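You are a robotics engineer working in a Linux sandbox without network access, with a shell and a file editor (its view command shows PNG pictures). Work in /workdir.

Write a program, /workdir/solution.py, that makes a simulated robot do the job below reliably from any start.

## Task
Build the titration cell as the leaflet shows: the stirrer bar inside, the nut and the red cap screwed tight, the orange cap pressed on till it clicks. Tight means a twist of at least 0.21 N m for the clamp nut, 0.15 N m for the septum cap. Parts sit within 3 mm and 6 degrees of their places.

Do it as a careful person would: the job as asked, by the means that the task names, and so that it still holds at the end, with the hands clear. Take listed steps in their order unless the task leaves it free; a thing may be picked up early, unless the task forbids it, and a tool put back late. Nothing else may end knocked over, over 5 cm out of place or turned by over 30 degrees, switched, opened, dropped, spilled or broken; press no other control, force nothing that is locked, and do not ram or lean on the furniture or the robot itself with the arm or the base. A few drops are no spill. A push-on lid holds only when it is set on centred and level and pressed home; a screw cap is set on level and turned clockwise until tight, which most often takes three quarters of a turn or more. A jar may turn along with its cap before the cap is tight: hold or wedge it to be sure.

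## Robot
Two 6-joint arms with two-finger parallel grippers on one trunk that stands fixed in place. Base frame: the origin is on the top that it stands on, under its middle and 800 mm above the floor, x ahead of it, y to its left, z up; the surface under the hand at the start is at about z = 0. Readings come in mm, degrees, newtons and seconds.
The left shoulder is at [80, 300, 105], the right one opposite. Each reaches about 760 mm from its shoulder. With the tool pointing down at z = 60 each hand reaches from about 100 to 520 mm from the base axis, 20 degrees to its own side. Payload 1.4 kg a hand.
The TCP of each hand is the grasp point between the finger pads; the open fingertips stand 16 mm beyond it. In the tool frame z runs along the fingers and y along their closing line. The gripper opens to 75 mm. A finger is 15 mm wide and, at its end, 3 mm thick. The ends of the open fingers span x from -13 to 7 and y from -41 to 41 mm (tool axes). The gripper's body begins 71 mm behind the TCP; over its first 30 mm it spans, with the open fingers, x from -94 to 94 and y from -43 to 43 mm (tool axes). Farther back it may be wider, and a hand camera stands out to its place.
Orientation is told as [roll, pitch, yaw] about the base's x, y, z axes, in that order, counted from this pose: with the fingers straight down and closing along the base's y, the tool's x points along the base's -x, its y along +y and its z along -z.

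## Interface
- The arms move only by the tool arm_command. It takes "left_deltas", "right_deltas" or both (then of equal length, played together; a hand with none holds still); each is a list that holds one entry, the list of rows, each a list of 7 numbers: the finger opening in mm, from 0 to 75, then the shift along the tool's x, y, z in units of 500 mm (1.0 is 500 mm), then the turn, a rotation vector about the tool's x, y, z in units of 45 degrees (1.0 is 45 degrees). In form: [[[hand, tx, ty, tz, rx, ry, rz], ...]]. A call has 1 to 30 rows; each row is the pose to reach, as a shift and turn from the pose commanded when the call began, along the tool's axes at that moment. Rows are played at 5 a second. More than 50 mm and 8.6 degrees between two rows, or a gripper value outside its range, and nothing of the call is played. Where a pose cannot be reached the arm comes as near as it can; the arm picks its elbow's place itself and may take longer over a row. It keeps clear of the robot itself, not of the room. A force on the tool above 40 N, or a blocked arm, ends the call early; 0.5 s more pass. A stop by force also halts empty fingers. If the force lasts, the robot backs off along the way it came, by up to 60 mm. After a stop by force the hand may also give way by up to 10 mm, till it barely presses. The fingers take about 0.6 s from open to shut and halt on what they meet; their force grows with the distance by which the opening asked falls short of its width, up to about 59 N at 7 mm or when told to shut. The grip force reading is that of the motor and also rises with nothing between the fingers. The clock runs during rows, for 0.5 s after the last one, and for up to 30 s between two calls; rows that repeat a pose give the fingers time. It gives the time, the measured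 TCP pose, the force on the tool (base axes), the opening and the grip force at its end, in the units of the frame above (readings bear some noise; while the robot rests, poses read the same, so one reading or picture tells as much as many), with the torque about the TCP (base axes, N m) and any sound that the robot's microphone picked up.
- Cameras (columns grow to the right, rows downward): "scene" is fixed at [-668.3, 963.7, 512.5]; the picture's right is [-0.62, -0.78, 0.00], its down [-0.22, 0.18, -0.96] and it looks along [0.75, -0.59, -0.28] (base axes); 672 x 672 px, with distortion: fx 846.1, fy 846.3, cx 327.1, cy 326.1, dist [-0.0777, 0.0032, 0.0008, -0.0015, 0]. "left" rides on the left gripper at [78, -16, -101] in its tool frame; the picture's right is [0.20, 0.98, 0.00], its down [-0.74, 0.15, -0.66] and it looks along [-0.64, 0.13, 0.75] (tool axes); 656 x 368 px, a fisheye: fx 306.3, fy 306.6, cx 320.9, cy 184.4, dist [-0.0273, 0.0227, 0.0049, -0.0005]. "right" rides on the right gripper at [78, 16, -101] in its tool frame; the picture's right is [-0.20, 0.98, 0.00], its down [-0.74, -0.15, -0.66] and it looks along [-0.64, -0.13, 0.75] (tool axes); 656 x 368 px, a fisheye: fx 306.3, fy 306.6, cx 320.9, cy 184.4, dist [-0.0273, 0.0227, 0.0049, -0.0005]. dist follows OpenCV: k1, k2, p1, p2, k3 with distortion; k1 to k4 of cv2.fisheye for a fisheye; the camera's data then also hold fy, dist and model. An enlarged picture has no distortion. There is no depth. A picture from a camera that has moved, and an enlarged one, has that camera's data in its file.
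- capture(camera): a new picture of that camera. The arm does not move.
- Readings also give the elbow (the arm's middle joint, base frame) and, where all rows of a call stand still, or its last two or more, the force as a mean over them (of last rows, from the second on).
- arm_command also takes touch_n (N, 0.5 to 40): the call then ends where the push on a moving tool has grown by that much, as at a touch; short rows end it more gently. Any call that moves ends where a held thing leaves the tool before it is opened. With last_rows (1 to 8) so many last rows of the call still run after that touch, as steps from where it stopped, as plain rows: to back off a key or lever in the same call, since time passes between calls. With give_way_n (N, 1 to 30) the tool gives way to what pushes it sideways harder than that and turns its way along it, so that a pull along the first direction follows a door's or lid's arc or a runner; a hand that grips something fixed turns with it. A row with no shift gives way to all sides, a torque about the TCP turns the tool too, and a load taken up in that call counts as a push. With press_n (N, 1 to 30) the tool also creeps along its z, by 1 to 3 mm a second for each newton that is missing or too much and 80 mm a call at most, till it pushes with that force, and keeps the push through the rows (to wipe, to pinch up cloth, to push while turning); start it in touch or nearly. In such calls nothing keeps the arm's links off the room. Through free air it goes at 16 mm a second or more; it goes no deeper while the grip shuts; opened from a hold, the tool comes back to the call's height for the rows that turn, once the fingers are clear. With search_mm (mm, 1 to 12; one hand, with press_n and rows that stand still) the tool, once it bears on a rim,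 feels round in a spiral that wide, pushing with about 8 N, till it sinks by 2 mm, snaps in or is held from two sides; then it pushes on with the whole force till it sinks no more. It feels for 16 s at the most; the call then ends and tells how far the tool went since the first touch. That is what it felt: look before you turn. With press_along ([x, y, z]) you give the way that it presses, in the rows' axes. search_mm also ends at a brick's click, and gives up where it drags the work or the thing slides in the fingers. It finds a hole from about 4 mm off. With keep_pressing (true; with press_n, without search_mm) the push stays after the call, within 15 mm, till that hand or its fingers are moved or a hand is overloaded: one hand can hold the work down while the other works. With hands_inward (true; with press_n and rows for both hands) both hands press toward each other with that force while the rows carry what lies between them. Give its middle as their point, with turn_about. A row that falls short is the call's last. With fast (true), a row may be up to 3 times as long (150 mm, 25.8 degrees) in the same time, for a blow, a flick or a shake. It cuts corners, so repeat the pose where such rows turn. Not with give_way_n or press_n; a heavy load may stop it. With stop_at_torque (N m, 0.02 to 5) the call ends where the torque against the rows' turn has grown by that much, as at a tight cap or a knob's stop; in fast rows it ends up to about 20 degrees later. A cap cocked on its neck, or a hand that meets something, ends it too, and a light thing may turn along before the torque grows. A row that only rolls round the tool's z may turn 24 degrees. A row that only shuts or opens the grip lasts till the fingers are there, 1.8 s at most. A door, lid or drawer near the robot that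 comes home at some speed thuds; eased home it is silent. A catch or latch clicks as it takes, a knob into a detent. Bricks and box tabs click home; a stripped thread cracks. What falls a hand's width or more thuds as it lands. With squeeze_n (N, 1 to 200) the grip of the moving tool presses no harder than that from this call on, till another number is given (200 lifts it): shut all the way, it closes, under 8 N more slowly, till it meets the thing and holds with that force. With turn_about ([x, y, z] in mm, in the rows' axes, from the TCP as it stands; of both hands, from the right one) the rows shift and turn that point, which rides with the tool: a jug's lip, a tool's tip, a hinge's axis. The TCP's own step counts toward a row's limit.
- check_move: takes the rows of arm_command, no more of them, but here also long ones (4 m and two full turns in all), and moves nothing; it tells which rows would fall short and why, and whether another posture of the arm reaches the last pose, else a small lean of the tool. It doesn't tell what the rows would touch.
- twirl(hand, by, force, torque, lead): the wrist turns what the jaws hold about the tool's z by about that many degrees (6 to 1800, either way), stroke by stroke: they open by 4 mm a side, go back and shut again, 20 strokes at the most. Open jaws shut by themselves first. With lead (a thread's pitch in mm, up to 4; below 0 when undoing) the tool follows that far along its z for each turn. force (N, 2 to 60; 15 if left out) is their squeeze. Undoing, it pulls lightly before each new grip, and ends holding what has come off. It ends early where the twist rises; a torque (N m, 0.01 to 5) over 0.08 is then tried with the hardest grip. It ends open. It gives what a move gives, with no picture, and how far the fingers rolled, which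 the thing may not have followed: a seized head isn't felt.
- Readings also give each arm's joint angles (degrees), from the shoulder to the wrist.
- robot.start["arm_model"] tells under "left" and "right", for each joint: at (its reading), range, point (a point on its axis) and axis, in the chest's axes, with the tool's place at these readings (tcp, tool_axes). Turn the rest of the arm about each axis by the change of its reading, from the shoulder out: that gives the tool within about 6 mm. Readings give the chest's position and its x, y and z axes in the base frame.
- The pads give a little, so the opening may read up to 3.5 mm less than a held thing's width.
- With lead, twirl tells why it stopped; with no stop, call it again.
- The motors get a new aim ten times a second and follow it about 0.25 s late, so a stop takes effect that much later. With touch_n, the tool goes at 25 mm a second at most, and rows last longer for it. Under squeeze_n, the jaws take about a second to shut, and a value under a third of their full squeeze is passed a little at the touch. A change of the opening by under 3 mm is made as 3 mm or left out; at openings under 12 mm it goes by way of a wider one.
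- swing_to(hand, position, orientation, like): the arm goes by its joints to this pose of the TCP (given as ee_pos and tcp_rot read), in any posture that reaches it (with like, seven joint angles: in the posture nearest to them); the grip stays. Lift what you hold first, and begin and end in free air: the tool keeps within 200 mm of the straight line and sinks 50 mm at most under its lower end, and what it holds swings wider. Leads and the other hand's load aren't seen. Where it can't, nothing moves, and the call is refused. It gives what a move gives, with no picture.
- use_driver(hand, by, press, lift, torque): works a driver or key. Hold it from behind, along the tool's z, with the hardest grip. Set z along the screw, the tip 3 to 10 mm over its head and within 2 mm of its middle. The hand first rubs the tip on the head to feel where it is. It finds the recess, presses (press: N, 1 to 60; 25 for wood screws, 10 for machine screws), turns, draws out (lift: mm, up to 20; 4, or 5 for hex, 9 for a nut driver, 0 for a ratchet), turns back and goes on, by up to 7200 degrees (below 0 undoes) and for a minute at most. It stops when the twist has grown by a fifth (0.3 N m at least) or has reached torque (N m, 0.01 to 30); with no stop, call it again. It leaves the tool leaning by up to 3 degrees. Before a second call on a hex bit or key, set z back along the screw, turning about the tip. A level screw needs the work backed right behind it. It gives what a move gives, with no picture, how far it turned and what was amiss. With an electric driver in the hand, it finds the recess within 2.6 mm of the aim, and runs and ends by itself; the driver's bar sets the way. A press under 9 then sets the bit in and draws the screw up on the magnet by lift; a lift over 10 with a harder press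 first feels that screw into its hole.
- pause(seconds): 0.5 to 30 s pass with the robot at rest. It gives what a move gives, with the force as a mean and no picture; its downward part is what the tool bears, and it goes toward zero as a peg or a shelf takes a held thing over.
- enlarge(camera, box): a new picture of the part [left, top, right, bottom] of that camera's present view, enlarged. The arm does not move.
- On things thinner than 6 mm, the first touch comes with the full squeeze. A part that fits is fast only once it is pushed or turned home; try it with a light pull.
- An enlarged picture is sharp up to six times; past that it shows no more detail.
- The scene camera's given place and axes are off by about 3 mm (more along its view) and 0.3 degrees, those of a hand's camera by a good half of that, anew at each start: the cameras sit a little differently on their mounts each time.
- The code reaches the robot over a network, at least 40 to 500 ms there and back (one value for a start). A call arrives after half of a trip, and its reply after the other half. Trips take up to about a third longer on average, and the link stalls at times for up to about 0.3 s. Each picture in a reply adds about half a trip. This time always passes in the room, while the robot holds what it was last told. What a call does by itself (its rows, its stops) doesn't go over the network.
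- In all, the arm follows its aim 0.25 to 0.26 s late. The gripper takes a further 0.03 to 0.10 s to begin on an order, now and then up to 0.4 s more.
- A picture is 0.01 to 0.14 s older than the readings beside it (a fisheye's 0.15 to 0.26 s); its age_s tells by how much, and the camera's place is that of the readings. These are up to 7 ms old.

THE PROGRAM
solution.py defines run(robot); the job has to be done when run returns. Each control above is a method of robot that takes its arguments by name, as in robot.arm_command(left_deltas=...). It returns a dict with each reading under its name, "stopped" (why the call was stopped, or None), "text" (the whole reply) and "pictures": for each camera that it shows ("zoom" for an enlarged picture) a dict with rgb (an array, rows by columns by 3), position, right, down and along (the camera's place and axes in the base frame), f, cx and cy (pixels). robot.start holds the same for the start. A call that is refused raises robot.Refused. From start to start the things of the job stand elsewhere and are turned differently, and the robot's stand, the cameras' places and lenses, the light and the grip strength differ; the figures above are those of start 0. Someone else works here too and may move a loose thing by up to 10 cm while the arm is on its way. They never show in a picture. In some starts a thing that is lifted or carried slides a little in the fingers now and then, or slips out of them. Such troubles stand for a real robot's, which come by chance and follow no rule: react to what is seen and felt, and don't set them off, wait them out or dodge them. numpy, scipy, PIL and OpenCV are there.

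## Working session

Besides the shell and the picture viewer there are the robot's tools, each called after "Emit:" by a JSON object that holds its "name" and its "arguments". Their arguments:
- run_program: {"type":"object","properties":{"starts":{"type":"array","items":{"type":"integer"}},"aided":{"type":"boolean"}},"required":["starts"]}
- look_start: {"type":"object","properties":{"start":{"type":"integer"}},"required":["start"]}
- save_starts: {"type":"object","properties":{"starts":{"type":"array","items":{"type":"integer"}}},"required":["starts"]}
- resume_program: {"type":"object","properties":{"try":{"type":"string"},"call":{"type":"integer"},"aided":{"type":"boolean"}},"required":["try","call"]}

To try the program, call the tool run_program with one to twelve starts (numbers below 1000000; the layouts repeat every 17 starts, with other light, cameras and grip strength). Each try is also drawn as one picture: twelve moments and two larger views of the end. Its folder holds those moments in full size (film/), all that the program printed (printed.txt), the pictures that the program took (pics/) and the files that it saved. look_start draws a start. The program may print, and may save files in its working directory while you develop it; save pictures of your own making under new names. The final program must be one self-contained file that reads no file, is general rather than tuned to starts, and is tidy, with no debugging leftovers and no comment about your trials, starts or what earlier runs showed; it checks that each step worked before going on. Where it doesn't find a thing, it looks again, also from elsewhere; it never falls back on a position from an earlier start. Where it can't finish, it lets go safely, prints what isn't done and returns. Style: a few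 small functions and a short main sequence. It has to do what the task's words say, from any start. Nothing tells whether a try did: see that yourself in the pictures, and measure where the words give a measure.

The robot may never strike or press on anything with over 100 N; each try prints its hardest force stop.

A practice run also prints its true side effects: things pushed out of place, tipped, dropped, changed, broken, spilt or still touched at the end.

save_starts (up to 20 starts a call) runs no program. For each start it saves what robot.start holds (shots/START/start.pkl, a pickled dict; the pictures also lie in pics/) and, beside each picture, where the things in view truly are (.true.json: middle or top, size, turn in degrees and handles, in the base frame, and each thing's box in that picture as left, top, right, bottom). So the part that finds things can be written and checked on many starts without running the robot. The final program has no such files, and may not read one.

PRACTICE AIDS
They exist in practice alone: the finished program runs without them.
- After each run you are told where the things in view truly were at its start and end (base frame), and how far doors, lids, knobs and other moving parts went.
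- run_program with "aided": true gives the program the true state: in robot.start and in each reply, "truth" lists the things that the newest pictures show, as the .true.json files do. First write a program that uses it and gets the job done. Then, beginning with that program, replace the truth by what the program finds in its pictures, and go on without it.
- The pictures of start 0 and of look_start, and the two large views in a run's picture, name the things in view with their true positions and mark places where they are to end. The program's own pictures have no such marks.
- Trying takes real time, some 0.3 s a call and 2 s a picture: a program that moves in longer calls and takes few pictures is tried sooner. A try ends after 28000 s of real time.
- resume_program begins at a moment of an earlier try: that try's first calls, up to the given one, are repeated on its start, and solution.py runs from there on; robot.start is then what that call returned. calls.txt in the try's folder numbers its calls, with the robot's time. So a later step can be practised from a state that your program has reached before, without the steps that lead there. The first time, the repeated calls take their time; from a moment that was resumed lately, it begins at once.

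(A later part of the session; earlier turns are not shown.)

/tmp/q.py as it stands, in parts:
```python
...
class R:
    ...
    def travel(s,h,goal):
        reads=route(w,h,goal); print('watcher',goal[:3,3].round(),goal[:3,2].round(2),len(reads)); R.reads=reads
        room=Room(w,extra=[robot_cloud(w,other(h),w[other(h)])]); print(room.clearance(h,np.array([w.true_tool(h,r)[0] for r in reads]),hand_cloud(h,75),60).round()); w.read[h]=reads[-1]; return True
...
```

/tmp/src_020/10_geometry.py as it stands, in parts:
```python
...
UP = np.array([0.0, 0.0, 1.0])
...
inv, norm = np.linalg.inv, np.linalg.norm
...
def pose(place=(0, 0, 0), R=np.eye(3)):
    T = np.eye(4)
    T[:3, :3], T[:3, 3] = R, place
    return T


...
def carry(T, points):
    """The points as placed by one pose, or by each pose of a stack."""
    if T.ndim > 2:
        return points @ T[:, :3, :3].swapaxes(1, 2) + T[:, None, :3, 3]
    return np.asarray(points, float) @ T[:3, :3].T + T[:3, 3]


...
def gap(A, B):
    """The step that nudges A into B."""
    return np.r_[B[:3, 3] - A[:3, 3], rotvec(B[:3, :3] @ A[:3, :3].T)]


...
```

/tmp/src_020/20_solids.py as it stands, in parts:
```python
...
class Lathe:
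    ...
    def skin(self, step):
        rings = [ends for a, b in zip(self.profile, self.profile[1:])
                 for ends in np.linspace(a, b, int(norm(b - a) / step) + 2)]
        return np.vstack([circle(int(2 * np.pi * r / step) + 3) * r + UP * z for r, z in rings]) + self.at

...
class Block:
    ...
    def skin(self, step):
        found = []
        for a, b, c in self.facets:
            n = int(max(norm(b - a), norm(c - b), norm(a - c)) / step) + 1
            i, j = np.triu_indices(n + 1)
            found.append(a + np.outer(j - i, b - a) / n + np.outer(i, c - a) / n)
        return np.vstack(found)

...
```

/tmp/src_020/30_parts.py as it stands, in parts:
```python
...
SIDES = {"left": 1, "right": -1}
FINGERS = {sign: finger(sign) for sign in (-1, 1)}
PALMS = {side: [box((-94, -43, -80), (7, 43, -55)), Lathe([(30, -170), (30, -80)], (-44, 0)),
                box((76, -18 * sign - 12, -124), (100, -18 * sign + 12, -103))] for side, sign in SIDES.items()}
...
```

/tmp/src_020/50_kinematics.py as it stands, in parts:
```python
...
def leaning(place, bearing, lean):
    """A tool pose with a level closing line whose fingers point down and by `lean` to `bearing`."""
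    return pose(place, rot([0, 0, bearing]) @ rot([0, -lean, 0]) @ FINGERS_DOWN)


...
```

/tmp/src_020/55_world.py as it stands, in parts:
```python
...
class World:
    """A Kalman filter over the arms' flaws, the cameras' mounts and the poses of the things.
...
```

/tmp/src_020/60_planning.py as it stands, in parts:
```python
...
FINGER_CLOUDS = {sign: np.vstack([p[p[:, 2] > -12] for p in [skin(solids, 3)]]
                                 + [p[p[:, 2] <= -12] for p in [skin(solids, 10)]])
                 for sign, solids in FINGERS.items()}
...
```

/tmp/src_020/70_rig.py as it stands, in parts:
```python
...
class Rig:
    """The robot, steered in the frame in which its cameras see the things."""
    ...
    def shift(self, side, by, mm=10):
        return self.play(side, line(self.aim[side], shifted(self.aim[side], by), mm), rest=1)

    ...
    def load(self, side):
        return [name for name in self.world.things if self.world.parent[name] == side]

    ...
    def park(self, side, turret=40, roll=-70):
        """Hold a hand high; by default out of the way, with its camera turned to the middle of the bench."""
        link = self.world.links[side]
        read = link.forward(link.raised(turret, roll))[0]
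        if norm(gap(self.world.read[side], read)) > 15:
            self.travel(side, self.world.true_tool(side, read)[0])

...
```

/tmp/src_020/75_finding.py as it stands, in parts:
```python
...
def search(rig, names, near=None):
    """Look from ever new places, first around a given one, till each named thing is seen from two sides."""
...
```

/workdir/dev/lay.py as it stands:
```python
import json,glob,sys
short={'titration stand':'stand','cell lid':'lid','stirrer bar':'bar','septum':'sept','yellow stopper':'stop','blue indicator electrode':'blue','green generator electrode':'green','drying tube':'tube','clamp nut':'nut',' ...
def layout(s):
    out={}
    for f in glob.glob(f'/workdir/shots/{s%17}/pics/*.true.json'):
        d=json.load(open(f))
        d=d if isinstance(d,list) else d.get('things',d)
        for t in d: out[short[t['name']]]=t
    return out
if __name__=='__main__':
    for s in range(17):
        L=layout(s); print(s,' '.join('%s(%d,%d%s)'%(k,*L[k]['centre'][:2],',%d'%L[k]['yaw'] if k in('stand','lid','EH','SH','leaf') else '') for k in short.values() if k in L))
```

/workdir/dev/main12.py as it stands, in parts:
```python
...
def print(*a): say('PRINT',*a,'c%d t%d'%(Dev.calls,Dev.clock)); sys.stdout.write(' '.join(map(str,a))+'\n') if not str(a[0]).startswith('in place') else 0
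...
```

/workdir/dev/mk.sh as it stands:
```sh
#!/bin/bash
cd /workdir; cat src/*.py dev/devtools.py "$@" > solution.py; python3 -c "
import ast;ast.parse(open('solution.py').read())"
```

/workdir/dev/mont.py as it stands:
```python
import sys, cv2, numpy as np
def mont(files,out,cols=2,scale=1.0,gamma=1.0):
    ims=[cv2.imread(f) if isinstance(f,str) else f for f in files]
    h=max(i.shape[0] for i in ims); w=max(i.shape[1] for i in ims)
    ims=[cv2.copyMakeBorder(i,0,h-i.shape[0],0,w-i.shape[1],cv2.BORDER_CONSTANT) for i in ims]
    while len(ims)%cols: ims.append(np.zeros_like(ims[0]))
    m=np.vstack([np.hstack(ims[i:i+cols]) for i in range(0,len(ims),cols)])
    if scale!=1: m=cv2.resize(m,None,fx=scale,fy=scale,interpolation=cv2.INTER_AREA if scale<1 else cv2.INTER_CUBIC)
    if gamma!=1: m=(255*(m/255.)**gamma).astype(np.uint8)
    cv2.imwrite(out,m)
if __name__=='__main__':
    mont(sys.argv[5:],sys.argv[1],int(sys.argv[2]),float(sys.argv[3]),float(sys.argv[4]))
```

```bash
cd /workdir && grep -E 'SURVEY|PRINT|   !|^plan|refound|inspect.*False' runs/020_start139/log.txt | cut -c1-260 | tail -40; python3 dev/lay.py | cut -c1-250
```

```text
SURVEY 155 calls 97 pics 352s common [ 4.  6. -0.] sta:2 ele:3 sto:3 BAD:leaflet[-19.  10.   0.]/3 sti:5 lid:5 BAD:clamp nut[-13.  -7.   0.]/0 sep:4 red:7 yel:3 blu:3 gre:8 dry:5 BAD:orange cap[-13.  -0.  -0.]/0
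plan right lean 8 stop None air 12
PRINT in place: stirrer bar c201 t428
plan right lean 28 stop None air 12
PRINT in place: lid c269 t537
plan left lean 34 stop None air 12
   ! 516 ['stopped in row 7 (left hand): the torque grew by the amount asked; the commanded pose is now the measured one']
PRINT in place: clamp nut c560 t1104
plan left lean 52 stop None air 6
   ! 561 ['left hand out of reach, approached as far as the arm can: row 30 (row 30: the arm would meet the other arm; short by 11.0 mm and 1.0 degrees)']
   ! 563 ['left hand out of reach, approached as far as the arm can: row 7 (row 7: the arm would meet the other arm; short by 9.0 mm and 1.0 degrees)']
PRINT the left hand was stopped on its way c564 t1121
refound septum [ 175.8 -306.1    0. ] [ 0. -0.  1.] {'name': 'septum', 'centre': [170.0, -309.0, 8.0], 'size': [15.0, 15.0, 16.0], 'yaw': 16.0, 'tilt': 0, 'foot_top_z': [0.0, 16.0]} c591
plan right lean 28 stop None air 6
   ! 593 ["right hand out of reach, approached as far as the arm can: row 1 (row 1: the arm would meet the robot's body; short by 6.0 mm and 0.0 degrees)"]
   ! 595 ["right hand out of reach, approached as far as the arm can: row 18 (row 18: the arm would meet the robot's body; short by 4.0 mm and 0.0 degrees)"]
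PRINT the right hand was stopped on its way c596 t1242
refound septum [ 175.9 -306.     0. ] [0. 0. 1.] {'name': 'septum', 'centre': [170.0, -309.0, 8.0], 'size': [15.0, 15.0, 16.0], 'yaw': 16.0, 'tilt': 0, 'foot_top_z': [0.0, 16.0]} c622
plan right lean 28 stop None air 6
   ! 623 ["right hand out of reach, approached as far as the arm can: row 19 (row 19: the arm would meet the robot's body; short by 8.0 mm and 1.0 degrees)"]
   ! 625 ["right hand out of reach, approached as far as the arm can: row 3 (row 3: the arm would meet the robot's body; short by 10.0 mm and 2.0 degrees)"]
PRINT the right hand was stopped on its way c626 t1347
refound septum [ 175.9 -305.9    0. ] [0. 0. 1.] {'name': 'septum', 'centre': [170.0, -309.0, 8.0], 'size': [15.0, 15.0, 16.0], 'yaw': 16.0, 'tilt': 0, 'foot_top_z': [0.0, 16.0]} c652
plan right lean 28 stop None air 6
   ! 657 ["right hand out of reach, approached as far as the arm can: row 2 (row 2: the arm would meet the robot's body; short by 8.0 mm and 0.0 degrees)"]
PRINT the right hand does not get at the septum c657 t1452
refound septum [ 175.7 -306.2    0. ] [0. 0. 1.] {'name': 'septum', 'centre': [170.0, -309.0, 8.0], 'size': [15.0, 15.0, 16.0], 'yaw': 16.0, 'tilt': 0, 'foot_top_z': [0.0, 16.0]} c684
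plan right lean 28 stop None air 6
   ! 686 ["right hand out of reach, approached as far as the arm can: row 1 (row 1: the arm would meet the robot's body; short by 7.0 mm and 0.0 degrees)"]
   ! 688 ["right hand out of reach, approached as far as the arm can: row 19 (row 19: the arm would meet the robot's body; short by 5.0 mm and 0.0 degrees)"]
PRINT the right hand was stopped on its way c689 t1573
refound septum [ 175.8 -306.4    0. ] [0. 0. 1.] {'name': 'septum', 'centre': [170.0, -309.0, 8.0], 'size': [15.0, 15.0, 16.0], 'yaw': 16.0, 'tilt': 0, 'foot_top_z': [0.0, 16.0]} c715
plan right lean 28 stop None air 6
   ! 716 ["right hand out of reach, approached as far as the arm can: row 19 (row 19: the arm would meet the robot's body; short by 10.0 mm and 2.0 degrees)"]
   ! 718 ["right hand out of reach, approached as far as the arm can: row 25 (row 25: the arm would meet the robot's body; short by 5.0 mm and 0.0 degrees)"]
PRINT the right hand was stopped on its way c719 t1683
PRINT the septum could not be put in place; not done: septum, red cap, yellow stopper, blue electrode, green electrode, drying tube, orange cap c719 t1683
0 stand(320,26,175) lid(239,266,118) sept(388,-332) stop(517,-110) blue(352,-202) green(468,102) tube(355,-258) nut(182,448) red(315,411) org(196,-39) EH(352,-202,-87) SH(260,-190,-90) leaf(565,360,-86)
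1 stand(173,-11,117) lid(331,177,-115) bar(301,-155) sept(438,-400) stop(545,-362) blue(391,-239) green(519,-276) tube(406,-293) nut(449,243) red(280,390) org(291,294) EH(391,-239,-75) SH(260,-290,-90) leaf(583,218,-90)
2 stand(340,150,-90) lid(287,553,-121) bar(447,149) sept(434,-2) stop(453,-150) blue(381,-110) green(129,-179) tube(380,-166) nut(222,217) red(263,299) org(375,41) EH(381,-110,-91) SH(260,-90,-90) leaf(563,464,-85)
3 stand(413,-133,46) lid(164,-134,110) bar(174,-418) sept(170,-309) stop(262,-258) blue(355,-371) green(362,50) tube(340,-425) nut(-1,147) red(296,45) org(265,229) EH(355,-371,-105) SH(210,-340,-90) leaf(516,239,-88)
4 stand(304,15,10) lid(376,271,-25) sept(301,-192) stop(188,-255) blue(367,-204) green(507,-133) tube(374,-260) nut(183,175) red(299,152) org(128,-45) EH(367,-204,-83) SH(250,-188,-82) leaf(578,368,-91)
5 stand(316,-57,-81) lid(263,214,179) bar(110,-176) sept(160,-476) stop(129,-137) blue(399,-318) green(214,-213) tube(426,-366) nut(63,-120) red(260,59) org(152,205) EH(400,-317,-62) SH(210,-340,-90) leaf(532,97,-90)
6 stand(353,-87,-166) lid(339,112,-162) bar(187,-424) sept(170,-372) stop(290,-260) blue(478,-353) green(311,-493) tube(472,-409) nut(192,-93) red(437,162) org(195,69) EH(478,-353,-96) SH(260,-390,-90) leaf(581,155,-89)
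7 stand(346,80,-86) lid(356,272,-92) sept(309,-330) stop(134,-157) blue(489,-64) green(232,-37) tube(490,-120) nut(242,242) red(419,368) org(323,434) EH(489,-64,-89) SH(260,-190,-90) leaf(572,343,-90)
8 stand(366,-28,168) lid(197,175,87) bar(434,-293) stop(185,-189) blue(345,-240) green(141,-197) tube(339,-295) nut(392,331) red(321,367) org(217,-40) EH(345,-240,-96) SH(260,-290,-90) leaf(570,264,-92)
9 stand(340,-150,-90) lid(113,-129,-155) bar(343,-246) sept(297,-313) stop(377,-460) blue(474,-285) green(467,-153) tube(465,-341) nut(568,-96) red(329,254) org(197,-341) EH(473,-285,-99) SH(260,-390,-90) leaf(582,167,-89)
10 stand(373,-35,-29) lid(241,205,-33) bar(102,103) sept(149,-310) stop(193,-70) blue(318,-258) green(142,71) tube(304,-312) nut(232,34) red(276,374) org(234,90) EH(318,-258,-104) SH(210,-240,-90) leaf(533,329,-90)
11 stand(194,-93,-78) lid(135,100,6) bar(357,-451) sept(299,-494) stop(352,-90) blue(406,-329) green(333,9) tube(412,-384) nut(284,76) red(398,-144) org(345,-171) EH(406,-329,-84) SH(210,-340,-90) leaf(508,224,-88)
12 stand(286,29,-44) lid(318,304,124) bar(461,-25) sept(320,-211) stop(511,-164) blue(372,-182) green(457,-276) tube(375,-238) nut(435,300) red(131,81) org(448,-87) EH(372,-182,-87) SH(260,-190,-90) leaf(579,350,-90)
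13 stand(327,-81,-19) lid(152,135,50) bar(296,-345) sept(299,-290) stop(517,-480) blue(468,-358) green(123,-171) tube(490,-409) nut(392,67) red(289,51) org(355,-285) EH(468,-358,-67) SH(260,-390,-90) leaf(569,121,-90)
14 stand(437,98,87) lid(220,379,22) bar(307,-114) sept(460,-73) stop(378,-190) blue(386,-74) green(326,-207) tube(374,-129) nut(367,435) red(370,232) org(285,94) EH(386,-74,-102) SH(260,-90,-90) leaf(542,485,-95)
15 stand(233,-198,-84) lid(197,-12,-51) bar(319,-327) sept(469,-361) stop(200,-496) blue(436,-254) green(440,-115) tube(419,-307) nut(253,121) red(379,189) org(78,95) EH(436,-254,-107) SH(260,-390,-90) leaf(516,176,-88)
16 stand(291,29,-83) lid(138,447,47) bar(412,-124) sept(442,-31) stop(414,-362) blue(468,-190) green(121,-184) tube(457,-245) nut(318,158) red(340,387) org(285,345) EH(468,-190,-101) SH(260,-190,-90) leaf(583,323,-90)
```

```bash
cd /workdir && cat dev/t35.py; cat dev/t18.py; sed -n 1,80p dev/fake.py; cat dev/crop.py; ls runs/020_start139 | head; sed -n 1,5p runs/020_start139/calls.txt | cut -c1-300
```

```text
exec(open('/workdir/dev/lib.py').read())
def staged(s,name):
    w=true_world(s)
    for n in STEPS[:STEPS.index(name)]:
        if n=='stirrer bar': w.forget(n)
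        else: w.put(n,pose(PARTS[n].seat),spread(1,1),PARTS[n].host)
    return w
_cg=common_grasp; scores=[]
def common_grasp(*a): r=_cg(*a); scores.append(r[0]); return r
def watch(w,side,name,held):
    class R:
        world=w; grip={}
        def travel(s,*a): return True
    for h in SIDES: w.read[h]=w.links[h].forward(w.links[h].raised(40,-70))[0]
    w.read[side]=shifted(w[name]@held,UP*40); w.put(name,inv(held),spread(1,1),side); w.opening[side]=PARTS[name].width
    turn=holding_turn(w,side,name,seat_pose(w,name),True)
    return '' if post_watcher(R(),side,name,over_seat(w,name,turn,4)) else '!W'
def chain(w,name):
    out=''
    for k in range(4):
        scores.clear()
        try: side,held,op,stop=plan_move(w,name)
        except Mishap: return out+'FAIL'
        out+='%s%d'%(side[0],angle(held[:3,2],-UP))+('a%d'%(op-PARTS[name].width) if op-PARTS[name].width<12 else '')
        if stop is None: return out+('(%.2f)'%scores[0] if scores[0]<.45 else '')+watch(w,side,name,held)
        out+='*' if upright(stop) else '_'; w.put(name,stop,spread(1,1))
    return out+'LOOP'
if __name__=='__main__':
    for s in map(int,sys.argv[1:]): print(s,*(chain(staged(s,n),n) for n in STEPS),flush=True)
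exec(open('/workdir/dev/fake.py').read())
s=int(sys.argv[2]); os.makedirs(f'/tmp/dry{s}',exist_ok=True); os.chdir(f'/tmp/dry{s}'); f=Fake(s); World.measure=lambda s,v,n,*a: True; World.shows=lambda s,v,n: 1
def survey(rig):
    tw=true_world(s)
    for n in tw.things: rig.world.put(n,tw[n],spread(1,1))
_p=pinch
def pinch(rig,side,name,sq): f.width=PARTS[name].width-1.5; return _p(rig,side,name,sq)
def lower(rig,side,name,floor,slow): rig.shift(side,UP*(max(floor,0)+PARTS[name].rest-rig.world[name][2,3]))
tw_n=[0]
def twist(rig,side,axis): tw_n[0]+=1; return .5*(tw_n[0]%10>5)
_pr=press
def press(rig,*a): _pr(rig,*a); rig.heard='snap'
_lg=let_go
def let_go(rig,side,name,parent):
    f.width=0
    _lg(rig,side,name,parent)
    if parent and name!='stirrer bar': rig.world.local[name]=pose(PARTS[name].seat)
def picture(self,side,points=None): v=self.lenses[side]; v.T=self.world[v.camera]; return v
Rig.picture=picture
exec(open(sys.argv[1]).read())
run(f)
"""A kinematic stand-in for the robot: catches crashes before a real try."""
exec(open('/workdir/dev/lib.py').read())
from lay import layout
class Fake:
    Refused=RuntimeError
    def __init__(s,n):
        s.start=pickle.load(open(f'/workdir/shots/{n}/start.pkl','rb')); s.start['truth']=list(layout(n).values())
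        s.T={h:tool_pose(s.start,h) for h in SIDES}; s.g={h:75 for h in SIDES}; s.width=10
    def reply(s):
        r=dict(text='',stopped=None,truth=[],clock=0)
        for h in SIDES:
            r.update({h+'_ee_pos':s.T[h][:3,3],h+'_tcp_rot':Rotation.from_matrix(s.T[h][:3,:3]@FINGERS_DOWN).as_euler('xyz',degrees=True),h+'_opening':s.g[h],h+'_wrist_force':[0,0,0],h+'_torque':[0,0,0],h+'_finger_force':0})
        return r
    def arm_command(s,**kw):
        for h in SIDES:
            if h+'_deltas' in kw:
                rows=np.array(kw[h+'_deltas'][0]); assert len(rows)<=30; r=rows[-1]
                s.T[h]=s.T[h]@pose(r[1:4]*500,rot(r[4:]*45)); s.g[h]=r[0] if r[0] else s.width
        return s.reply()
    def enlarge(s,camera,box): return {**s.reply(),'pictures':{'zoom':s.start['pictures'][camera]}}
    def capture(s,camera): return {**s.reply(),'pictures':{camera:s.start['pictures'][camera]}}
"""crop.py run out cols half gamma  i:name ... : enlarged crops around the estimated part, with overlay beside"""
exec(open('/workdir/dev/lib.py').read())
def crop(run,i,name,mm=None,px=330,truth=False,gamma=0.7,both=True,at=None):
    w,v=replay(run,i); p=PARTS[name]
    T=w[name]
    sh,les=w.match(v,name)
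    if les is not None and sh>0.2: T=nudged(T,les[2])
    c=carry(T,p.middle if at is None else at); uv=v.project(c); h=(mm or p.size*1.35)*v.scale(c); k=px/(2*h)
    M=np.array([[k,0,-k*uv[0]+px/2],[0,k,-k*uv[1]+px/2]])
    im=cv2.warpAffine(v.rgb[:,:,::-1],M,(px,px),flags=cv2.INTER_CUBIC); im=(255*(im/255.)**gamma).astype(np.uint8)
    o=im.copy(); _,q,_=v.outline(p.solids,T,6/k/v.scale(c))
    for u in q@M[:,:2].T+M[:,2]: cv2.circle(o,(int(u[0]*16),int(u[1]*16)),12,(255,0,255),-1,cv2.LINE_AA,4)
    cv2.putText(im,'%d %.2f'%(i,sh),(3,14),0,.5,(0,255,255),1)
    return [im,o] if both else [o]
if __name__=='__main__':
    run,out,cols=sys.argv[1],sys.argv[2],int(sys.argv[3]); ims=[]
    for a in sys.argv[4:]:
        i,n=a.split(':'); n=[k for k in PARTS if k.startswith(n)][0]; ims+=crop(run,int(i),n)
    mont(ims,out,cols)
calls.txt
dbg
film
film.png
log.txt
pics
printed.txt
solution.py
start.pkl
1 1.2 s arm_command
2 5.9 s arm_command
3 7.1 s arm_command
4 11.8 s arm_command
5 16.2 s arm_command
```

```bash
cd /workdir && cat > dev/main20.py <<'EOF'
def run(robot):
    rig=Rig(robot); out=[]; side='right'; link=rig.world.links[side]
    for s in SIDES: rig.shift(s,UP*15); rig.park(s)
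    rig.travel(side,leaning((300,-300,170),0,30))
    def check(poses,g):
        R=rig.aim[side][:3,:3]; steps=[gap(rig.aim[side],T) for T in poses]
        rows=[[g,*(d[:3]@R/500).tolist(),*(d[3:]@R/45).tolist()] for d in steps]
        try: return robot.check_move(right_deltas=[rows])['text']
        except robot.Refused as e: return 'REFUSED %s'%e
    for z in (20,65):
        for lean in (-45,-25,-12,0,16,28,46,70):
            for bearing in (0,30,60,80,100,130,180,-30,-60,-80,-100,-130):
                poses=[leaning((300,-300,120),bearing/2,lean/2)]+[leaning((link.base[0]+r,link.base[1],z),bearing,lean) for r in [300]+list(np.linspace(230,41,28))]
                out.append((z,lean,bearing,poses,check(poses,25)))
    pickle.dump(out,open('probe.pkl','wb')); sys.stdout.write(out[3][-1][:600])
EOF
dev/mk.sh dev/main20.py
```

```text
(no output)
```

Emit:
{"name": "run_program", "arguments": {"starts": [139], "aided": true}}

```text
start 139: the program ran to its end; ended at 32 s after 197 calls; force stops 0; side effects: none; picture: runs/021_start139/film.png
truly, at the start (base frame, mm): titration stand middle [413.0, -133.0, 67.0], turned 46.0 degrees; cell lid middle [164.0, -134.0, 24.0], turned 110.0 degrees; stirrer bar middle [174.0, -418.0, 15.0], turned -109.0 degrees; septum middle [170.0, -309.0, 8.0], turned 16.0 degrees; yellow stopper middle [262.0, -258.0, 16.0], turned 120.0 degrees; blue indicator electrode middle [355.0, -371.0, 65.0], turned -105.0 degrees; green generator electrode middle [362.0, 50.0, 49.0], turned 25.0 degrees; drying tube middle [340.0, -425.0, 69.0], turned -105.0 degrees; clamp nut middle [-1.0, 147.0, 9.0], turned -30.0 degrees; septum cap middle [296.0, 45.0, 11.0], turned -119.0 degrees; drying tube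 cap middle [265.0, 229.0, 8.0], turned 47.0 degrees; leaflet middle [516.0, 239.0, 133.0], turned -88.0 degrees; electrode holder middle [355.0, -371.0, 25.0], turned -105.0 degrees; stopper holder middle [210.0, -340.0, 11.0], turned -90.0 degrees
truly, at the end (base frame, mm): titration stand middle [413.0, -133.0, 67.0], turned 46.0 degrees; cell lid middle [164.0, -134.0, 24.0], turned 110.0 degrees; stirrer bar middle [174.0, -418.0, 15.0], turned -109.0 degrees; septum middle [170.0, -309.0, 8.0], turned 16.0 degrees; yellow stopper middle [262.0, -258.0, 16.0], turned 120.0 degrees; blue indicator electrode middle [355.0, -371.0, 65.0], turned -105.0 degrees; green generator electrode middle [362.0, 50.0, 49.0], turned 25.0 degrees; drying tube middle [340.0, -425.0, 69.0], turned -105.0 degrees; clamp nut middle [-1.0, 147.0, 9.0], turned -30.0 degrees; septum cap middle [296.0, 45.0, 11.0], turned -119.0 degrees; drying tube cap middle [265.0, 229.0, 8.0], turned 47.0 degrees; electrode holder middle [355.0, -371.0, 25.0], turned -105.0 degrees; stopper holder middle [210.0, -340.0, 11.0], turned -90.0 degrees; leaflet middle [516.0, 239.0, 133.0], turned -88.0 degrees
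right hand would fall short: row 23, 24, 25, 26, 27, 28, 29, 30 (row 23: the arm would meet the robot's body; short by 9.0 mm and 0.0 degrees; no clear posture reaches the last pose from here)
```

```bash
cd /workdir && cat > dev/t40.py <<'EOF'
exec(open('/workdir/dev/lib.py').read())
import re,collections
out=pickle.load(open('runs/021_start139/probe.pkl','rb'))
w=World(pickle.load(open('shots/3/start.pkl','rb'))); link=w.links['right']
print(link.base,link.shoulder)
why=collections.Counter(); tab={}
for z,lean,b,poses,t in out:
    m=re.search(r'short: row ([\d, ]+) \(row (\d+): ([^;]*);',t)
    if not m: why[t[:60]]+=1; tab[z,lean,b]='  ok '; continue
    rows=[int(x) for x in m[1].split(',')]; why[m[3]]+=1
    k=rows[0]-1; r=norm((poses[k][:3,3]-link.base)[:2])
    tab[z,lean,b]='%4d%s'%(r,'b' if 'body' in m[3] else 'x')
print(why)
bs=(0,30,60,80,100,130,180,-130,-100,-80,-60,-30)
print('        ',*['%5d'%b for b in bs])
for z in (20,65):
    for lean in (-45,-25,-12,0,16,28,46,70): print('%3d %4d'%(z,lean),*[tab[z,lean,b] for b in bs])
EOF
python3 dev/t40.py
```

```text
[  60.  -300.    64.3] [  80.  -299.8  105.2]
Counter({"the arm would meet the robot's body": 121, 'joint 6 at its end (1 is at the shoulder)': 52, 'joint 4 at its end (1 is at the shoulder)': 14, 'joint 4, 6 at its end (1 is at the shoulder)': 3, 'joint 3 at its end (1 is at the shoulder)': 2})
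             0    30    60    80   100   130   180  -130  -100   -80   -60   -30
 20  -45  240x  240x  240x   90b  118b  139b  300x  132b  111b   90b  240x  240x
 20  -25  111b  111b   97b  104b  118b  153b  300x  153b  118b  104b   76b   76b
 20  -12  132b  132b   97b  118b  118b  153b  300x  146b  125b  118b   97b   83b
 20    0  160b  146b  111b  118b  125b  300x  300x  300x  125b  125b  111b  104b
 20   16  188b  167b  125b  125b  132b  300x  300x  300x  125b  125b  125b  118b
 20   28  195b  153b  125b  125b  132x  300x  300x  300x  125b  125b  125b  118b
 20   46  188b  174b  125b  160x  300x  300x  300x  300x  300x  153x  125b  167b
 20   70  300x  181b  209x  300x  300x  300x  300x  300x  300x  300x  202x  230x
 65  -45  240x  240x  240x  104b  118b  153b  300x  153b  118b  104b  240x  240x
 65  -25  300x   90b   97b  111b  125b  167b  300x  160b  125b  111b   97b   62b
 65  -12  111b  111b  104b  118b  125b  167b  300x  167b  125b  118b  104b   69b
 65    0  139b  132b  111b  125b  125b  300x  300x  300x  125b  125b  111b   76b
 65   16  174b  153b  125b  125b  118b  300x  300x  300x  118b  125b  125b   90b
 65   28  202b  167b  132b  125b  132x  300x  300x  300x  118b  125b  132b  104b
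 65   46  216b  167b  139b  160x  300x  300x  300x  300x  300x  153x  139b  125b
 65   70  216b  174b  209x  300x  300x  300x  300x  300x  300x  300x  202x  153b
```

```bash
cd /workdir && cat >> dev/t40.py <<'EOF'
data=[]
for z,lean,b,poses,t in out:
    m=re.search(r'short: row ([\d, ]+) \(row (\d+): ([^;]*);',t)
    if m and 'body' in m[3]:
        k=int(m[2])-1
        if k>2: data.append((z,lean,b,pose((poses[k][:3,3]+poses[k-1][:3,3])/2-link.base*[1,1,0],poses[k][:3,:3])))
T=np.array([d[3] for d in data])
from scipy.optimize import least_squares
def segd(P,a,b):
    t=np.clip(((P-a)@(b-a))/((b-a)@(b-a)),0,1); return norm(P-a-t[...,None]*(b-a),axis=-1)
parts={'fing':np.vstack([FINGER_CLOUDS[s]+[0,s*12.5,0] for s in FINGERS]),**{n:skin([s],8) for n,s in zip(('palm','motor','cam'),PALMS['right'])}}
P={n:carry(T,c) for n,c in parts.items()}
def res(x): return np.min([segd(p,np.array([x[0],0,0]),np.array([x[0],0,x[1]])).min(1) for p in P.values()],0)-x[2]
r=least_squares(res,[0,100,70],loss='soft_l1',f_scale=3); print(r.x,np.percentile(r.fun,[0,5,25,50,75,95,100]))
x=r.x
D=np.array([segd(p,np.array([x[0],0,0]),np.array([x[0],0,x[1]])).min(1) for p in P.values()])
tab={(d[0],d[1],d[2]):'%4d%s'%(e,'fpmc'[k]) for d,e,k in zip(data,r.fun,D.argmin(0))}
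for z in (20,65):
    for lean in (-45,-25,-12,0,16,28,46,70): print('%3d %4d'%(z,lean),*[tab.get((z,lean,b),'     ') for b in bs])
EOF
python3 dev/t40.py | tail -17
```

```text
[ 97.51 168.81   2.86] [-2.77 -2.32 -1.4  -0.62  2.28 16.69 31.63]
 20  -45                      5f   -1c    0f         -1f   -2f    0c            
 20  -25    3c    0c    6f    0f    0f    0p          0p    0f    0f   -2f    0p
 20  -12    9c   13c    4p   -1f   -2f    0p          0f    0p   -1f    3p    0p
 20    0    8c   28c   -1f    0f    0p                      0p   -1f   -1f    0p
 20   16    6c   31p   -1p    0p   -1p                     -1m    0p   -1p   -1f
 20   28   12c    2m   -1m   -1m                           -2f   -2m   -1p   -2f
 20   46    0m    4p   -2p                                             -1p    0p
 20   70         -2p                                                            
 65  -45                      0f    0f    0p          0p    0f    0f            
 65  -25          7f    6f   -2f    2f   10p          4p    2f   -2f    7f   -1f
 65  -12   12f    4f    0f   -1f    0p   10p         10p    0p   -1f    0f   -2f
 65    0   28c   23f   -1f   -1f    0p                      0p   -1f   -1f    0p
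 65   16   19c   19p   -1p    0p   -1m                     -1f    0p   -1p    0p
 65   28    6c   16p   -1f   -1m                           -1p   -2m   -1f    0p
 65   46    4c   -1p   -1f                                             -1f    0p
 65   70    0m    0p                                                         -1p
```

```bash
cd /workdir && python3 - <<'EOF'
exec(open('dev/t40.py').read().split('def res(x)')[0].replace('print(','(lambda *a:0)('))
for i,d in enumerate(data):
    if d[0]==65 and d[1] in(-25,0,28,46) or d[0]==20 and d[1] in (0,28):
        s='%3d %4d %4d r=%3d |'%(*d[:3],norm(d[3][:2,3]))
        for n,p in P.items():
            q=p[i]; q=q[q[:,2]<165]
            if len(q): j=norm(q[:,:2],axis=1).argmin(); s+=' %s r%3d (%4d,%4d,%4d)'%(n,norm(q[j,:2]),*q[j])
            else: s+=' '*26
        print(s)
EOF
```

```text
 20    0    0 r=163 | fing r157 ( 156,  12,  81) palm r156 ( 156,   0,  91) motor r177 ( 177,   0, 160) cam r 63 (  63,   5, 144)
 20    0   30 r=149 | fing r128 ( 124,  28,  90) palm r126 ( 122,  33, 100) motor r159 ( 157,  20, 160) cam r 53 (  47, -24, 144)
 20    0   60 r=114 | fing r 79 (  78,  12,  90) palm r 75 (  73,  15,  95) motor r111 ( 108,  28, 160) cam r 71 (  50, -50, 144)
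 20    0   80 r=121 | fing r 83 (  83,   0,  90) palm r 78 (  78,   0, 100) motor r106 ( 101,  30, 160) cam r105 (  78, -69, 144)
 20    0  100 r=128 | fing r 89 (  88,  13,  90) palm r 83 (  82,  14, 100) motor r 98 (  92,  34, 160) cam r137 ( 112, -80, 144)
 20    0  -30 r=107 | fing r 87 (  82, -29,  90) palm r 86 (  80, -33, 100) motor r117 ( 115, -20, 160) cam r 59 (  29,  52, 138)
 20    0  -60 r=114 | fing r 79 (  78, -12,  90) palm r 75 (  73, -15, 100) motor r111 ( 108, -28, 160) cam r106 (  81,  68, 144)
 20    0  -80 r=128 | fing r 90 (  90,   0,  90) palm r 85 (  85,   0, 100) motor r113 ( 106, -37, 160) cam r143 ( 121,  75, 144)
 20    0 -100 r=128 | fing r 89 (  88, -14,  90) palm r 83 (  82, -14,  91) motor r 98 (  92, -34, 160) cam r165 ( 147,  73, 144)
 20   28    0 r=198 | fing r160 ( 159,  12,  78) palm r154 ( 154,   2,  87) motor r138 ( 138,   0, 163) cam r 52 (  52,   5,  82)
 20   28   30 r=156 | fing r104 ( 104,  12,  78) palm r 98 (  97,  15,  87) motor r103 ( 103,  -7, 160) cam r 48 (  23, -42,  76)
 20   28   60 r=128 | fing r 78 (  76, -15,  78) palm r 71 (  69, -16,  87) motor r 87 (  86, -17, 159) cam r 96 (  44, -85,  75)
 20   28   80 r=128 | fing r 89 (  87, -15,  87) palm r 83 (  82, -14,  92) motor r 96 (  95, -17, 149) cam r134 (  79,-108,  75)
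 20   28  -30 r=121 | fing r 70 (  69, -13,  78) palm r 64 (  62, -15,  87) motor r 68 (  68,   7, 160) cam r 67 (  24,  62,  75)
 20   28  -60 r=128 | fing r 78 (  76,  14,  78) palm r 71 (  69,  16,  87) motor r 87 (  86,  17, 159) cam r127 (  76, 102,  75)
 20   28  -80 r=128 | fing r 89 (  87,  15,  87) palm r 83 (  82,  14,  98) motor r 96 (  95,  17, 149) cam r162 ( 114, 114,  75)
 20   28 -100 r=128 | fing r 89 (  88, -11, 108) palm r 83 (  82, -15, 114) motor r 98 (  98,   0, 112) cam r191 ( 154, 112,  75)
 65  -25   30 r= 93 | fing r 74 (  74,   6,  53) palm r 98 (  87,  46, 119) motor r134 ( 130,  29, 131)                          
 65  -25   60 r=100 | fing r 80 (  80,  -3,  53) palm r 81 (  72,  36, 119) motor r123 ( 110,  56, 128)                          
 65  -25   80 r=114 | fing r 86 (  81,  29, 131) palm r 79 (  75,  24, 119) motor r117 ( 100,  61, 126)                          
 65  -25  100 r=128 | fing r 89 (  87,  16, 131) palm r 83 (  82,  14, 115) motor r107 (  89,  58, 123)                          
 65  -25  130 r=170 | fing r 93 (  72,  57,  92) palm r 87 (  66,  56,  78) motor r101 (  84,  56, 164)                          
 65  -25  -30 r= 65 | fing r 47 (  46,  -7,  53) palm r 74 (  58, -45, 117) motor r107 ( 102, -29, 131)                          
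 65  -25  -60 r=100 | fing r 80 (  80,   3,  53) palm r 80 (  71, -36, 117) motor r123 ( 110, -56, 128)                          
 65  -25  -80 r=114 | fing r 86 (  81, -29, 131) palm r 78 (  75, -24, 117) motor r117 ( 100, -61, 126)                          
 65  -25 -100 r=128 | fing r 89 (  87, -16, 131) palm r 83 (  82, -14, 115) motor r107 (  89, -58, 123)                          
 65  -25 -130 r=163 | fing r 87 (  65, -58,  92) palm r 82 (  63, -52, 100) motor r 95 (  77, -56, 164)                          
 65    0    0 r=142 | fing r136 ( 135,  12, 126) palm r135 ( 135,   0, 136) motor r156 ( 156,   0, 160)                          
 65    0   30 r=135 | fing r114 ( 110,  28, 135) palm r113 ( 108,  33, 145) motor r145 ( 143,  20, 160)                          
 65    0   60 r=114 | fing r 79 (  78,  12, 135) palm r 75 (  73,  15, 140) motor r111 ( 108,  28, 160)                          
 65    0   80 r=128 | fing r 90 (  90,   0, 135) palm r 85 (  85,   0, 145) motor r113 ( 106,  37, 160)                          
 65    0  100 r=128 | fing r 89 (  88,  13, 135) palm r 83 (  82,  14, 145) motor r 98 (  92,  34, 160)                          
 65    0  -30 r= 79 | fing r 62 (  54, -29, 135) palm r 62 (  52, -33, 145) motor r 89 (  88, -13, 160)                          
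 65    0  -60 r=114 | fing r 79 (  78, -12, 135) palm r 75 (  73, -15, 145) motor r111 ( 108, -28, 160)                          
 65    0  -80 r=128 | fing r 90 (  90,   0, 135) palm r 85 (  85,   0, 145) motor r113 ( 106, -37, 160)                          
 65    0 -100 r=128 | fing r 89 (  88, -14, 135) palm r 83 (  82, -14, 136) motor r 98 (  92, -34, 160)                          
 65   28    0 r=205 | fing r167 ( 166,  12, 123) palm r161 ( 161,   2, 132) motor r169 ( 169,   0, 162) cam r 59 (  59,   5, 127)
 65   28   30 r=170 | fing r118 ( 118,  12, 123) palm r112 ( 111,  15, 132) motor r135 ( 135,  -4, 163) cam r 55 (  28, -47, 127)
 65   28   60 r=135 | fing r 84 (  83, -15, 123) palm r 78 (  76, -16, 132) motor r103 ( 103,   0, 164) cam r 99 (  51, -85, 120)
 65   28   80 r=128 | fing r 89 (  87, -15, 132) palm r 83 (  82, -14, 137) motor r 98 (  98,   0, 161) cam r134 (  79,-108, 120)
 65   28  -30 r=107 | fing r 56 (  55, -13, 123) palm r 50 (  48, -15, 132) motor r 72 (  72,   4, 163) cam r 63 (  10,  62, 120)
 65   28  -60 r=135 | fing r 84 (  83,  14, 123) palm r 78 (  76,  16, 132) motor r103 ( 103,  -1, 164) cam r132 (  83, 102, 120)
 65   28  -80 r=128 | fing r 89 (  87,  15, 132) palm r 83 (  82,  14, 143) motor r 98 (  98,   0, 161) cam r162 ( 114, 114, 120)
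 65   28 -100 r=121 | fing r 82 (  81, -11, 153) palm r 76 (  75, -12, 138) motor r 91 (  91,   0, 157) cam r185 ( 147, 112, 120)
 65   46    0 r=219 | fing r164 ( 164,  12, 108) palm r157 ( 157,   2, 115) motor r139 ( 139,   0, 161) cam r 61 (  60,   5,  79)
 65   46   30 r=170 | fing r104 ( 104,   4, 108) palm r 95 (  95,   5, 115) motor r 99 (  96, -26, 164) cam r 55 (  28, -47,  68)
 65   46   60 r=142 | fing r 87 (  82, -29, 108) palm r 81 (  74, -32, 115) motor r 97 (  93, -29, 160) cam r108 (  53, -94,  81)
 65   46  -30 r=128 | fing r 62 (  62,  -4, 108) palm r 53 (  53,  -6, 115) motor r 60 (  54,  26, 164) cam r 71 (  21,  68,  81)
 65   46  -60 r=142 | fing r 87 (  82,  28, 108) palm r 80 (  74,  32, 115) motor r 97 (  93,  29, 160) cam r140 (  84, 112,  81)
```

```bash
cd /workdir && sed -i 's/    rig.travel(side,leaning((300,-300,170),0,30))/    rig.grip[side]=25; rig.travel(side,leaning((300,-300,170),0,30))/; s/for lean in (-45,-25,-12,0,16,28,46,70)/for lean in (-25,0,28,46)/; s/np.linspace(230,41,28)/np.linspace(*((190,55) if abs(bearing)>50 else (230,41)),28)/' dev/main20.py && dev/mk.sh dev/main20.py
```

```text
(no output)
```

Emit:
{"name": "run_program", "arguments": {"starts": [139]}}

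```text
start 139: the program ran to its end; ended at 24 s after 101 calls; force stops 0; side effects: none; picture: runs/022_start139/film.png
truly, at the start (base frame, mm): titration stand middle [413.0, -133.0, 67.0], turned 46.0 degrees; cell lid middle [164.0, -134.0, 24.0], turned 110.0 degrees; stirrer bar middle [174.0, -418.0, 15.0], turned -109.0 degrees; septum middle [170.0, -309.0, 8.0], turned 16.0 degrees; yellow stopper middle [262.0, -258.0, 16.0], turned 120.0 degrees; blue indicator electrode middle [355.0, -371.0, 65.0], turned -105.0 degrees; green generator electrode middle [362.0, 50.0, 49.0], turned 25.0 degrees; drying tube middle [340.0, -425.0, 69.0], turned -105.0 degrees; clamp nut middle [-1.0, 147.0, 9.0], turned -30.0 degrees; septum cap middle [296.0, 45.0, 11.0], turned -119.0 degrees; drying tube cap middle [265.0, 229.0, 8.0], turned 47.0 degrees; leaflet middle [516.0, 239.0, 133.0], turned -88.0 degrees; electrode holder middle [355.0, -371.0, 25.0], turned -105.0 degrees; stopper holder middle [210.0, -340.0, 11.0], turned -90.0 degrees
truly, at the end (base frame, mm): titration stand middle [413.0, -133.0, 67.0], turned 46.0 degrees; cell lid middle [164.0, -134.0, 24.0], turned 110.0 degrees; stirrer bar middle [174.0, -418.0, 15.0], turned -109.0 degrees; septum middle [170.0, -309.0, 8.0], turned 16.0 degrees; yellow stopper middle [262.0, -258.0, 16.0], turned 120.0 degrees; blue indicator electrode middle [355.0, -371.0, 65.0], turned -105.0 degrees; green generator electrode middle [362.0, 50.0, 49.0], turned 25.0 degrees; drying tube middle [340.0, -425.0, 69.0], turned -105.0 degrees; clamp nut middle [-1.0, 147.0, 9.0], turned -30.0 degrees; septum cap middle [296.0, 45.0, 11.0], turned -119.0 degrees; drying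 tube cap middle [265.0, 229.0, 8.0], turned 47.0 degrees; electrode holder middle [355.0, -371.0, 25.0], turned -105.0 degrees; stopper holder middle [210.0, -340.0, 11.0], turned -90.0 degrees; leaflet middle [516.0, 239.0, 133.0], turned -88.0 degrees
right hand would fall short: row 24, 25, 26, 27, 28, 29, 30 (row 24: the arm would meet the robot's body; short by 3.0 mm and 0.0 degrees; no clear posture reaches the last pose from here)
```

```bash
cd /workdir; sed -i 's#021_start139#022_start139#; s/for lean in (-45,-25,-12,0,16,28,46,70)/for lean in (-25,0,28,46)/' dev/t40.py && python3 - <<'EOF'
exec(open('dev/t40.py').read().split('def res(x)')[0])
for i,d in enumerate(data):
    if d[0]==20 or d[1]==28:
        s='%3d %4d %4d r=%3d |'%(*d[:3],norm(d[3][:2,3]))
        for n,p in P.items():
            q=p[i]; q=q[q[:,2]<165]
            if len(q): j=norm(q[:,:2],axis=1).argmin(); s+=' %s %3d z%3d'%(n,norm(q[j,:2]),q[j,2])
        print(s)
EOF
```

```text
[  60.  -300.    64.3] [  80.  -299.8  105.2]
Counter({"the arm would meet the robot's body": 63, 'joint 6 at its end (1 is at the shoulder)': 30, 'joint 4 at its end (1 is at the shoulder)': 2, 'joint 4, 6 at its end (1 is at the shoulder)': 1})
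             0    30    60    80   100   130   180  -130  -100   -80   -60   -30
 20  -25  111b  111b  100b   85b   95b  145b  300x  140b  100b   85b   65b   69b
 20    0  160b  146b   95b  100b  105b  300x  300x  300x  110b  105b   95b  104b
 20   28  195b  160b  115b  105b  130x  300x  300x  300x  115x  110b  120b  111b
 20   46  188b  174b  115b  160x  300x  300x  300x  300x  300x  155x  120b  167b
 65  -25  300x   90b   80b   90b   95b  145b  300x  135b   95b   90b   80b   62b
 65    0  139b  132b   95b   95b  100b  300x  300x  300x  100b  100b   95b   76b
 65   28  202b  167b  110b  100b  130x  300x  300x  300x  115x  105b  110b  104b
 65   46  209b  174b  115b  160x  300x  300x  300x  300x  300x  155x  120b  118b
 20  -25    0 r=114 | fing 102 z  8 palm 131 z 72 motor 161 z 86 cam  67 z155
 20  -25   30 r=114 | fing  95 z  8 palm 117 z 74 motor 154 z 86 cam  60 z160
 20  -25   60 r=102 | fing  82 z  8 palm  82 z 74 motor 125 z 83 cam  59 z160
 20  -25   80 r= 87 | fing  61 z 66 palm  54 z 74 motor  95 z 83 cam  56 z164
 20  -25  100 r= 97 | fing  58 z 86 palm  53 z 74 motor  82 z 81 cam  74 z164
 20  -25  130 r=147 | fing  75 z 51 palm  70 z 53 motor  83 z129 cam 138 z164
 20  -25  -30 r= 72 | fing  54 z  8 palm  80 z 72 motor 113 z 86 cam  45 z155
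 20  -25  -60 r= 67 | fing  47 z 14 palm  53 z 72 motor  94 z 85 cam  64 z160
 20  -25  -80 r= 87 | fing  61 z 66 palm  53 z 72 motor  95 z 83 cam  92 z164
 20  -25 -100 r=102 | fing  63 z 86 palm  58 z 76 motor  86 z 81 cam 112 z164
 20  -25 -130 r=142 | fing  71 z 55 palm  66 z 65 motor  79 z123 cam 158 z164
 20    0    0 r=163 | fing 157 z 81 palm 156 z 91 motor 177 z160 cam  63 z144
 20    0   30 r=149 | fing 128 z 90 palm 126 z100 motor 159 z160 cam  53 z144
 20    0   60 r= 97 | fing  62 z 90 palm  58 z 95 motor  95 z160 cam  61 z144
 20    0   80 r=102 | fing  64 z 90 palm  59 z 95 motor  88 z160 cam  91 z144
 20    0  100 r=107 | fing  68 z 90 palm  62 z100 motor  79 z160 cam 121 z144
 20    0  -30 r=107 | fing  87 z 90 palm  86 z100 motor 117 z160 cam  59 z138
 20    0  -60 r= 97 | fing  62 z 90 palm  58 z100 motor  95 z160 cam  94 z144
 20    0  -80 r=107 | fing  69 z 90 palm  64 z100 motor  93 z160 cam 125 z144
 20    0 -100 r=112 | fing  73 z 90 palm  67 z 91 motor  83 z160 cam 150 z144
 20   28    0 r=198 | fing 160 z 78 palm 154 z 87 motor 138 z163 cam  52 z 82
 20   28   30 r=163 | fing 111 z 78 palm 105 z 87 motor 110 z160 cam  51 z 73
 20   28   60 r=117 | fing  67 z 78 palm  60 z 87 motor  77 z159 cam  91 z 75
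 20   28   80 r=107 | fing  68 z 87 palm  62 z 88 motor  76 z142 cam 123 z 75
 20   28  -30 r=114 | fing  63 z 78 palm  57 z 87 motor  61 z160 cam  65 z 75
 20   28  -60 r=122 | fing  72 z 78 palm  65 z 87 motor  82 z159 cam 124 z 75
 20   28  -80 r=112 | fing  73 z 87 palm  67 z 72 motor  81 z142 cam 151 z 75
 20   46    0 r=191 | fing 136 z 63 palm 129 z 70 motor  79 z148 cam  33 z 34
 20   46   30 r=177 | fing 111 z 63 palm 102 z 70 motor  81 z157 cam  58 z 30
 20   46   60 r=117 | fing  64 z 63 palm  58 z 74 motor  72 z141 cam  99 z 36
 20   46  -30 r=170 | fing 104 z 63 palm  95 z 70 motor  74 z157 cam  91 z 31
 20   46  -60 r=122 | fing  68 z 63 palm  63 z 70 motor  76 z135 cam 129 z 36
 65   28    0 r=205 | fing 167 z123 palm 161 z132 motor 169 z162 cam  59 z127
 65   28   30 r=170 | fing 118 z123 palm 112 z132 motor 135 z163 cam  55 z127
 65   28   60 r=112 | fing  62 z123 palm  55 z132 motor  80 z164 cam  89 z120
 65   28   80 r=102 | fing  63 z136 palm  58 z146 motor  72 z161 cam 120 z120
 65   28  -30 r=107 | fing  56 z123 palm  50 z132 motor  72 z163 cam  63 z120
 65   28  -60 r=112 | fing  62 z123 palm  55 z132 motor  80 z164 cam 119 z120
 65   28  -80 r=107 | fing  68 z132 palm  62 z117 motor  77 z161 cam 147 z120
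```

```bash
cd /workdir && grep -n -B14 -A14 '! 155 ' runs/020_start150/log.txt | cut -c1-200; sed -n 150,162p runs/020_start150/calls.txt
```

```text
66-  p71 r drying tube 0.55 [ 0.4  0.5 -0.   0.6 -0.7 -0. ] chi 3 est-true [ 4.8  9.6 -0.7] 0
67-inspect drying tube True c129
68-  p72 r stirrer bar 0.88 [-0.  -1.6  1.7  0.3  0.2 -0. ] chi 1 est-true [ 4.1  8.  -1. ] 0
69-inspect stirrer bar True c131
70-  p73 r septum 0.85 [ 1.4  0.2 -1.2  0.  -0.2 -0. ] chi 0 est-true [ 3.  12.6 -0.4] 0
71-inspect septum True c133
72-SURVEY 133 calls 73 pics 353s common [ 3. 10. -0.] sta:3 ele:0 sto:3 BAD:leaflet[-15.   5.   0.]/1 sti:3 BAD:lid[-12.  -3.   0.]/1 BAD:clamp nut[-13.   2.  -0.]/0 sep:3 red:8 yel:3 blu:1 gre:4 dry:
73-== stirrer bar c133
74-plan left lean 34 stop None air 12
75-  p74 l stirrer bar 0.82 [ 1.1  3.   3.7 -0.5  0.2 -0. ] chi 6 est-true [ 4.1  7.9 -1. ] 0
76-  p75 l stirrer bar 0.78 [-0.8  0.8  0.6 -0.3  0.3 -0. ] chi 1 est-true [ 4.1  7.8 -1. ] 0
77-  p76 l stirrer bar 0.81 [-0.5  0.5  0.2 -0.3  0.3 -0. ] chi 1 est-true [ 4.1  7.9 -1. ] 0
78-  p77 l stirrer bar 0.78 [-0.6  0.6  1.1  0.2 -0.1 -0. ] chi 1 est-true [ 5.1  7.7 -0.8] 1
79-held [14.3  0.  30.2] [-0.6 -0.  -0.8] 6.5
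80:   ! 155 ['stopped in row 20 (left hand): the arm was blocked (arm near the other arm); the commanded pose is now the measured one']
81-hands ['left']
82-  p78 l stand 0.76 [-0.2  1.8 -1.2  0.1 -0.   0.2] chi 2 est-true [ 0.7 11.2 -0.6] 0
83-  p78 l stirrer bar 0.72 [-1.   0.3  1.2 -0.1 -0.5 -0. ] chi 1 est-true [-0.  11.7 -1.3] 18
84-  p79 l stand 0.76 [ 0.  -0.3  0.1 -0.1 -0.   0.2] chi 1 est-true [ 0.4 11.5 -0.6] 0
85-  p79 l stirrer bar 0.69 [-0.6  0.2  0.5  0.2  0.2 -0. ] chi 0 est-true [-0.2 12.4 -1. ] 18
86-  p80 l stand 0.76 [-0.   0.4 -0.2 -0.   0.   0. ] chi 1 est-true [ 0.4 11.5 -0.6] 0
87-  p80 l stirrer bar 0.69 [-0.5  0.1  0.4  0.1  0.1 -0. ] chi 0 est-true [-0.4 12.7 -0.4] 18
88-  align c179 off seat [-8.1  3.2 52.8] tilt 17.9 lag [ 0.1 -0.  -0.7  0.1  0.1 -0.2] F [2.8, -0.5, -0.3] [-0.03, 0.02, -0.05] q4 74 g 6.5
89-let go stirrer bar stand c182
90-truth {'name': 'stirrer bar', 'centre': [456.0, 93.0, 50.0], 'size': [8.0, 8.0, 30.0], 'yaw': -113.0, 'tilt': 90, 'foot_top_z': [44.0, 56.0]} 
91-PRINT in place: stirrer bar c183 t445
92-== lid c183
93-plan left lean 28 stop None air 12
94-  p81 r stand 0.67 [ 0.8  7.1 -7.8 -0.6  0.   0. ] chi 6 est-true [ 0.4 11.5 -0.6] 0
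150 388.2 s arm_command
151 389.5 s arm_command
152 391.3 s arm_command
153 394.0 s arm_command
154 394.2 s enlarge
155 400.5 s arm_command
156 402.0 s arm_command
157 407.9 s arm_command
158 409.2 s arm_command
159 410.5 s arm_command
160 411.8 s arm_command
161 413.1 s arm_command
162 414.5 s arm_command
```

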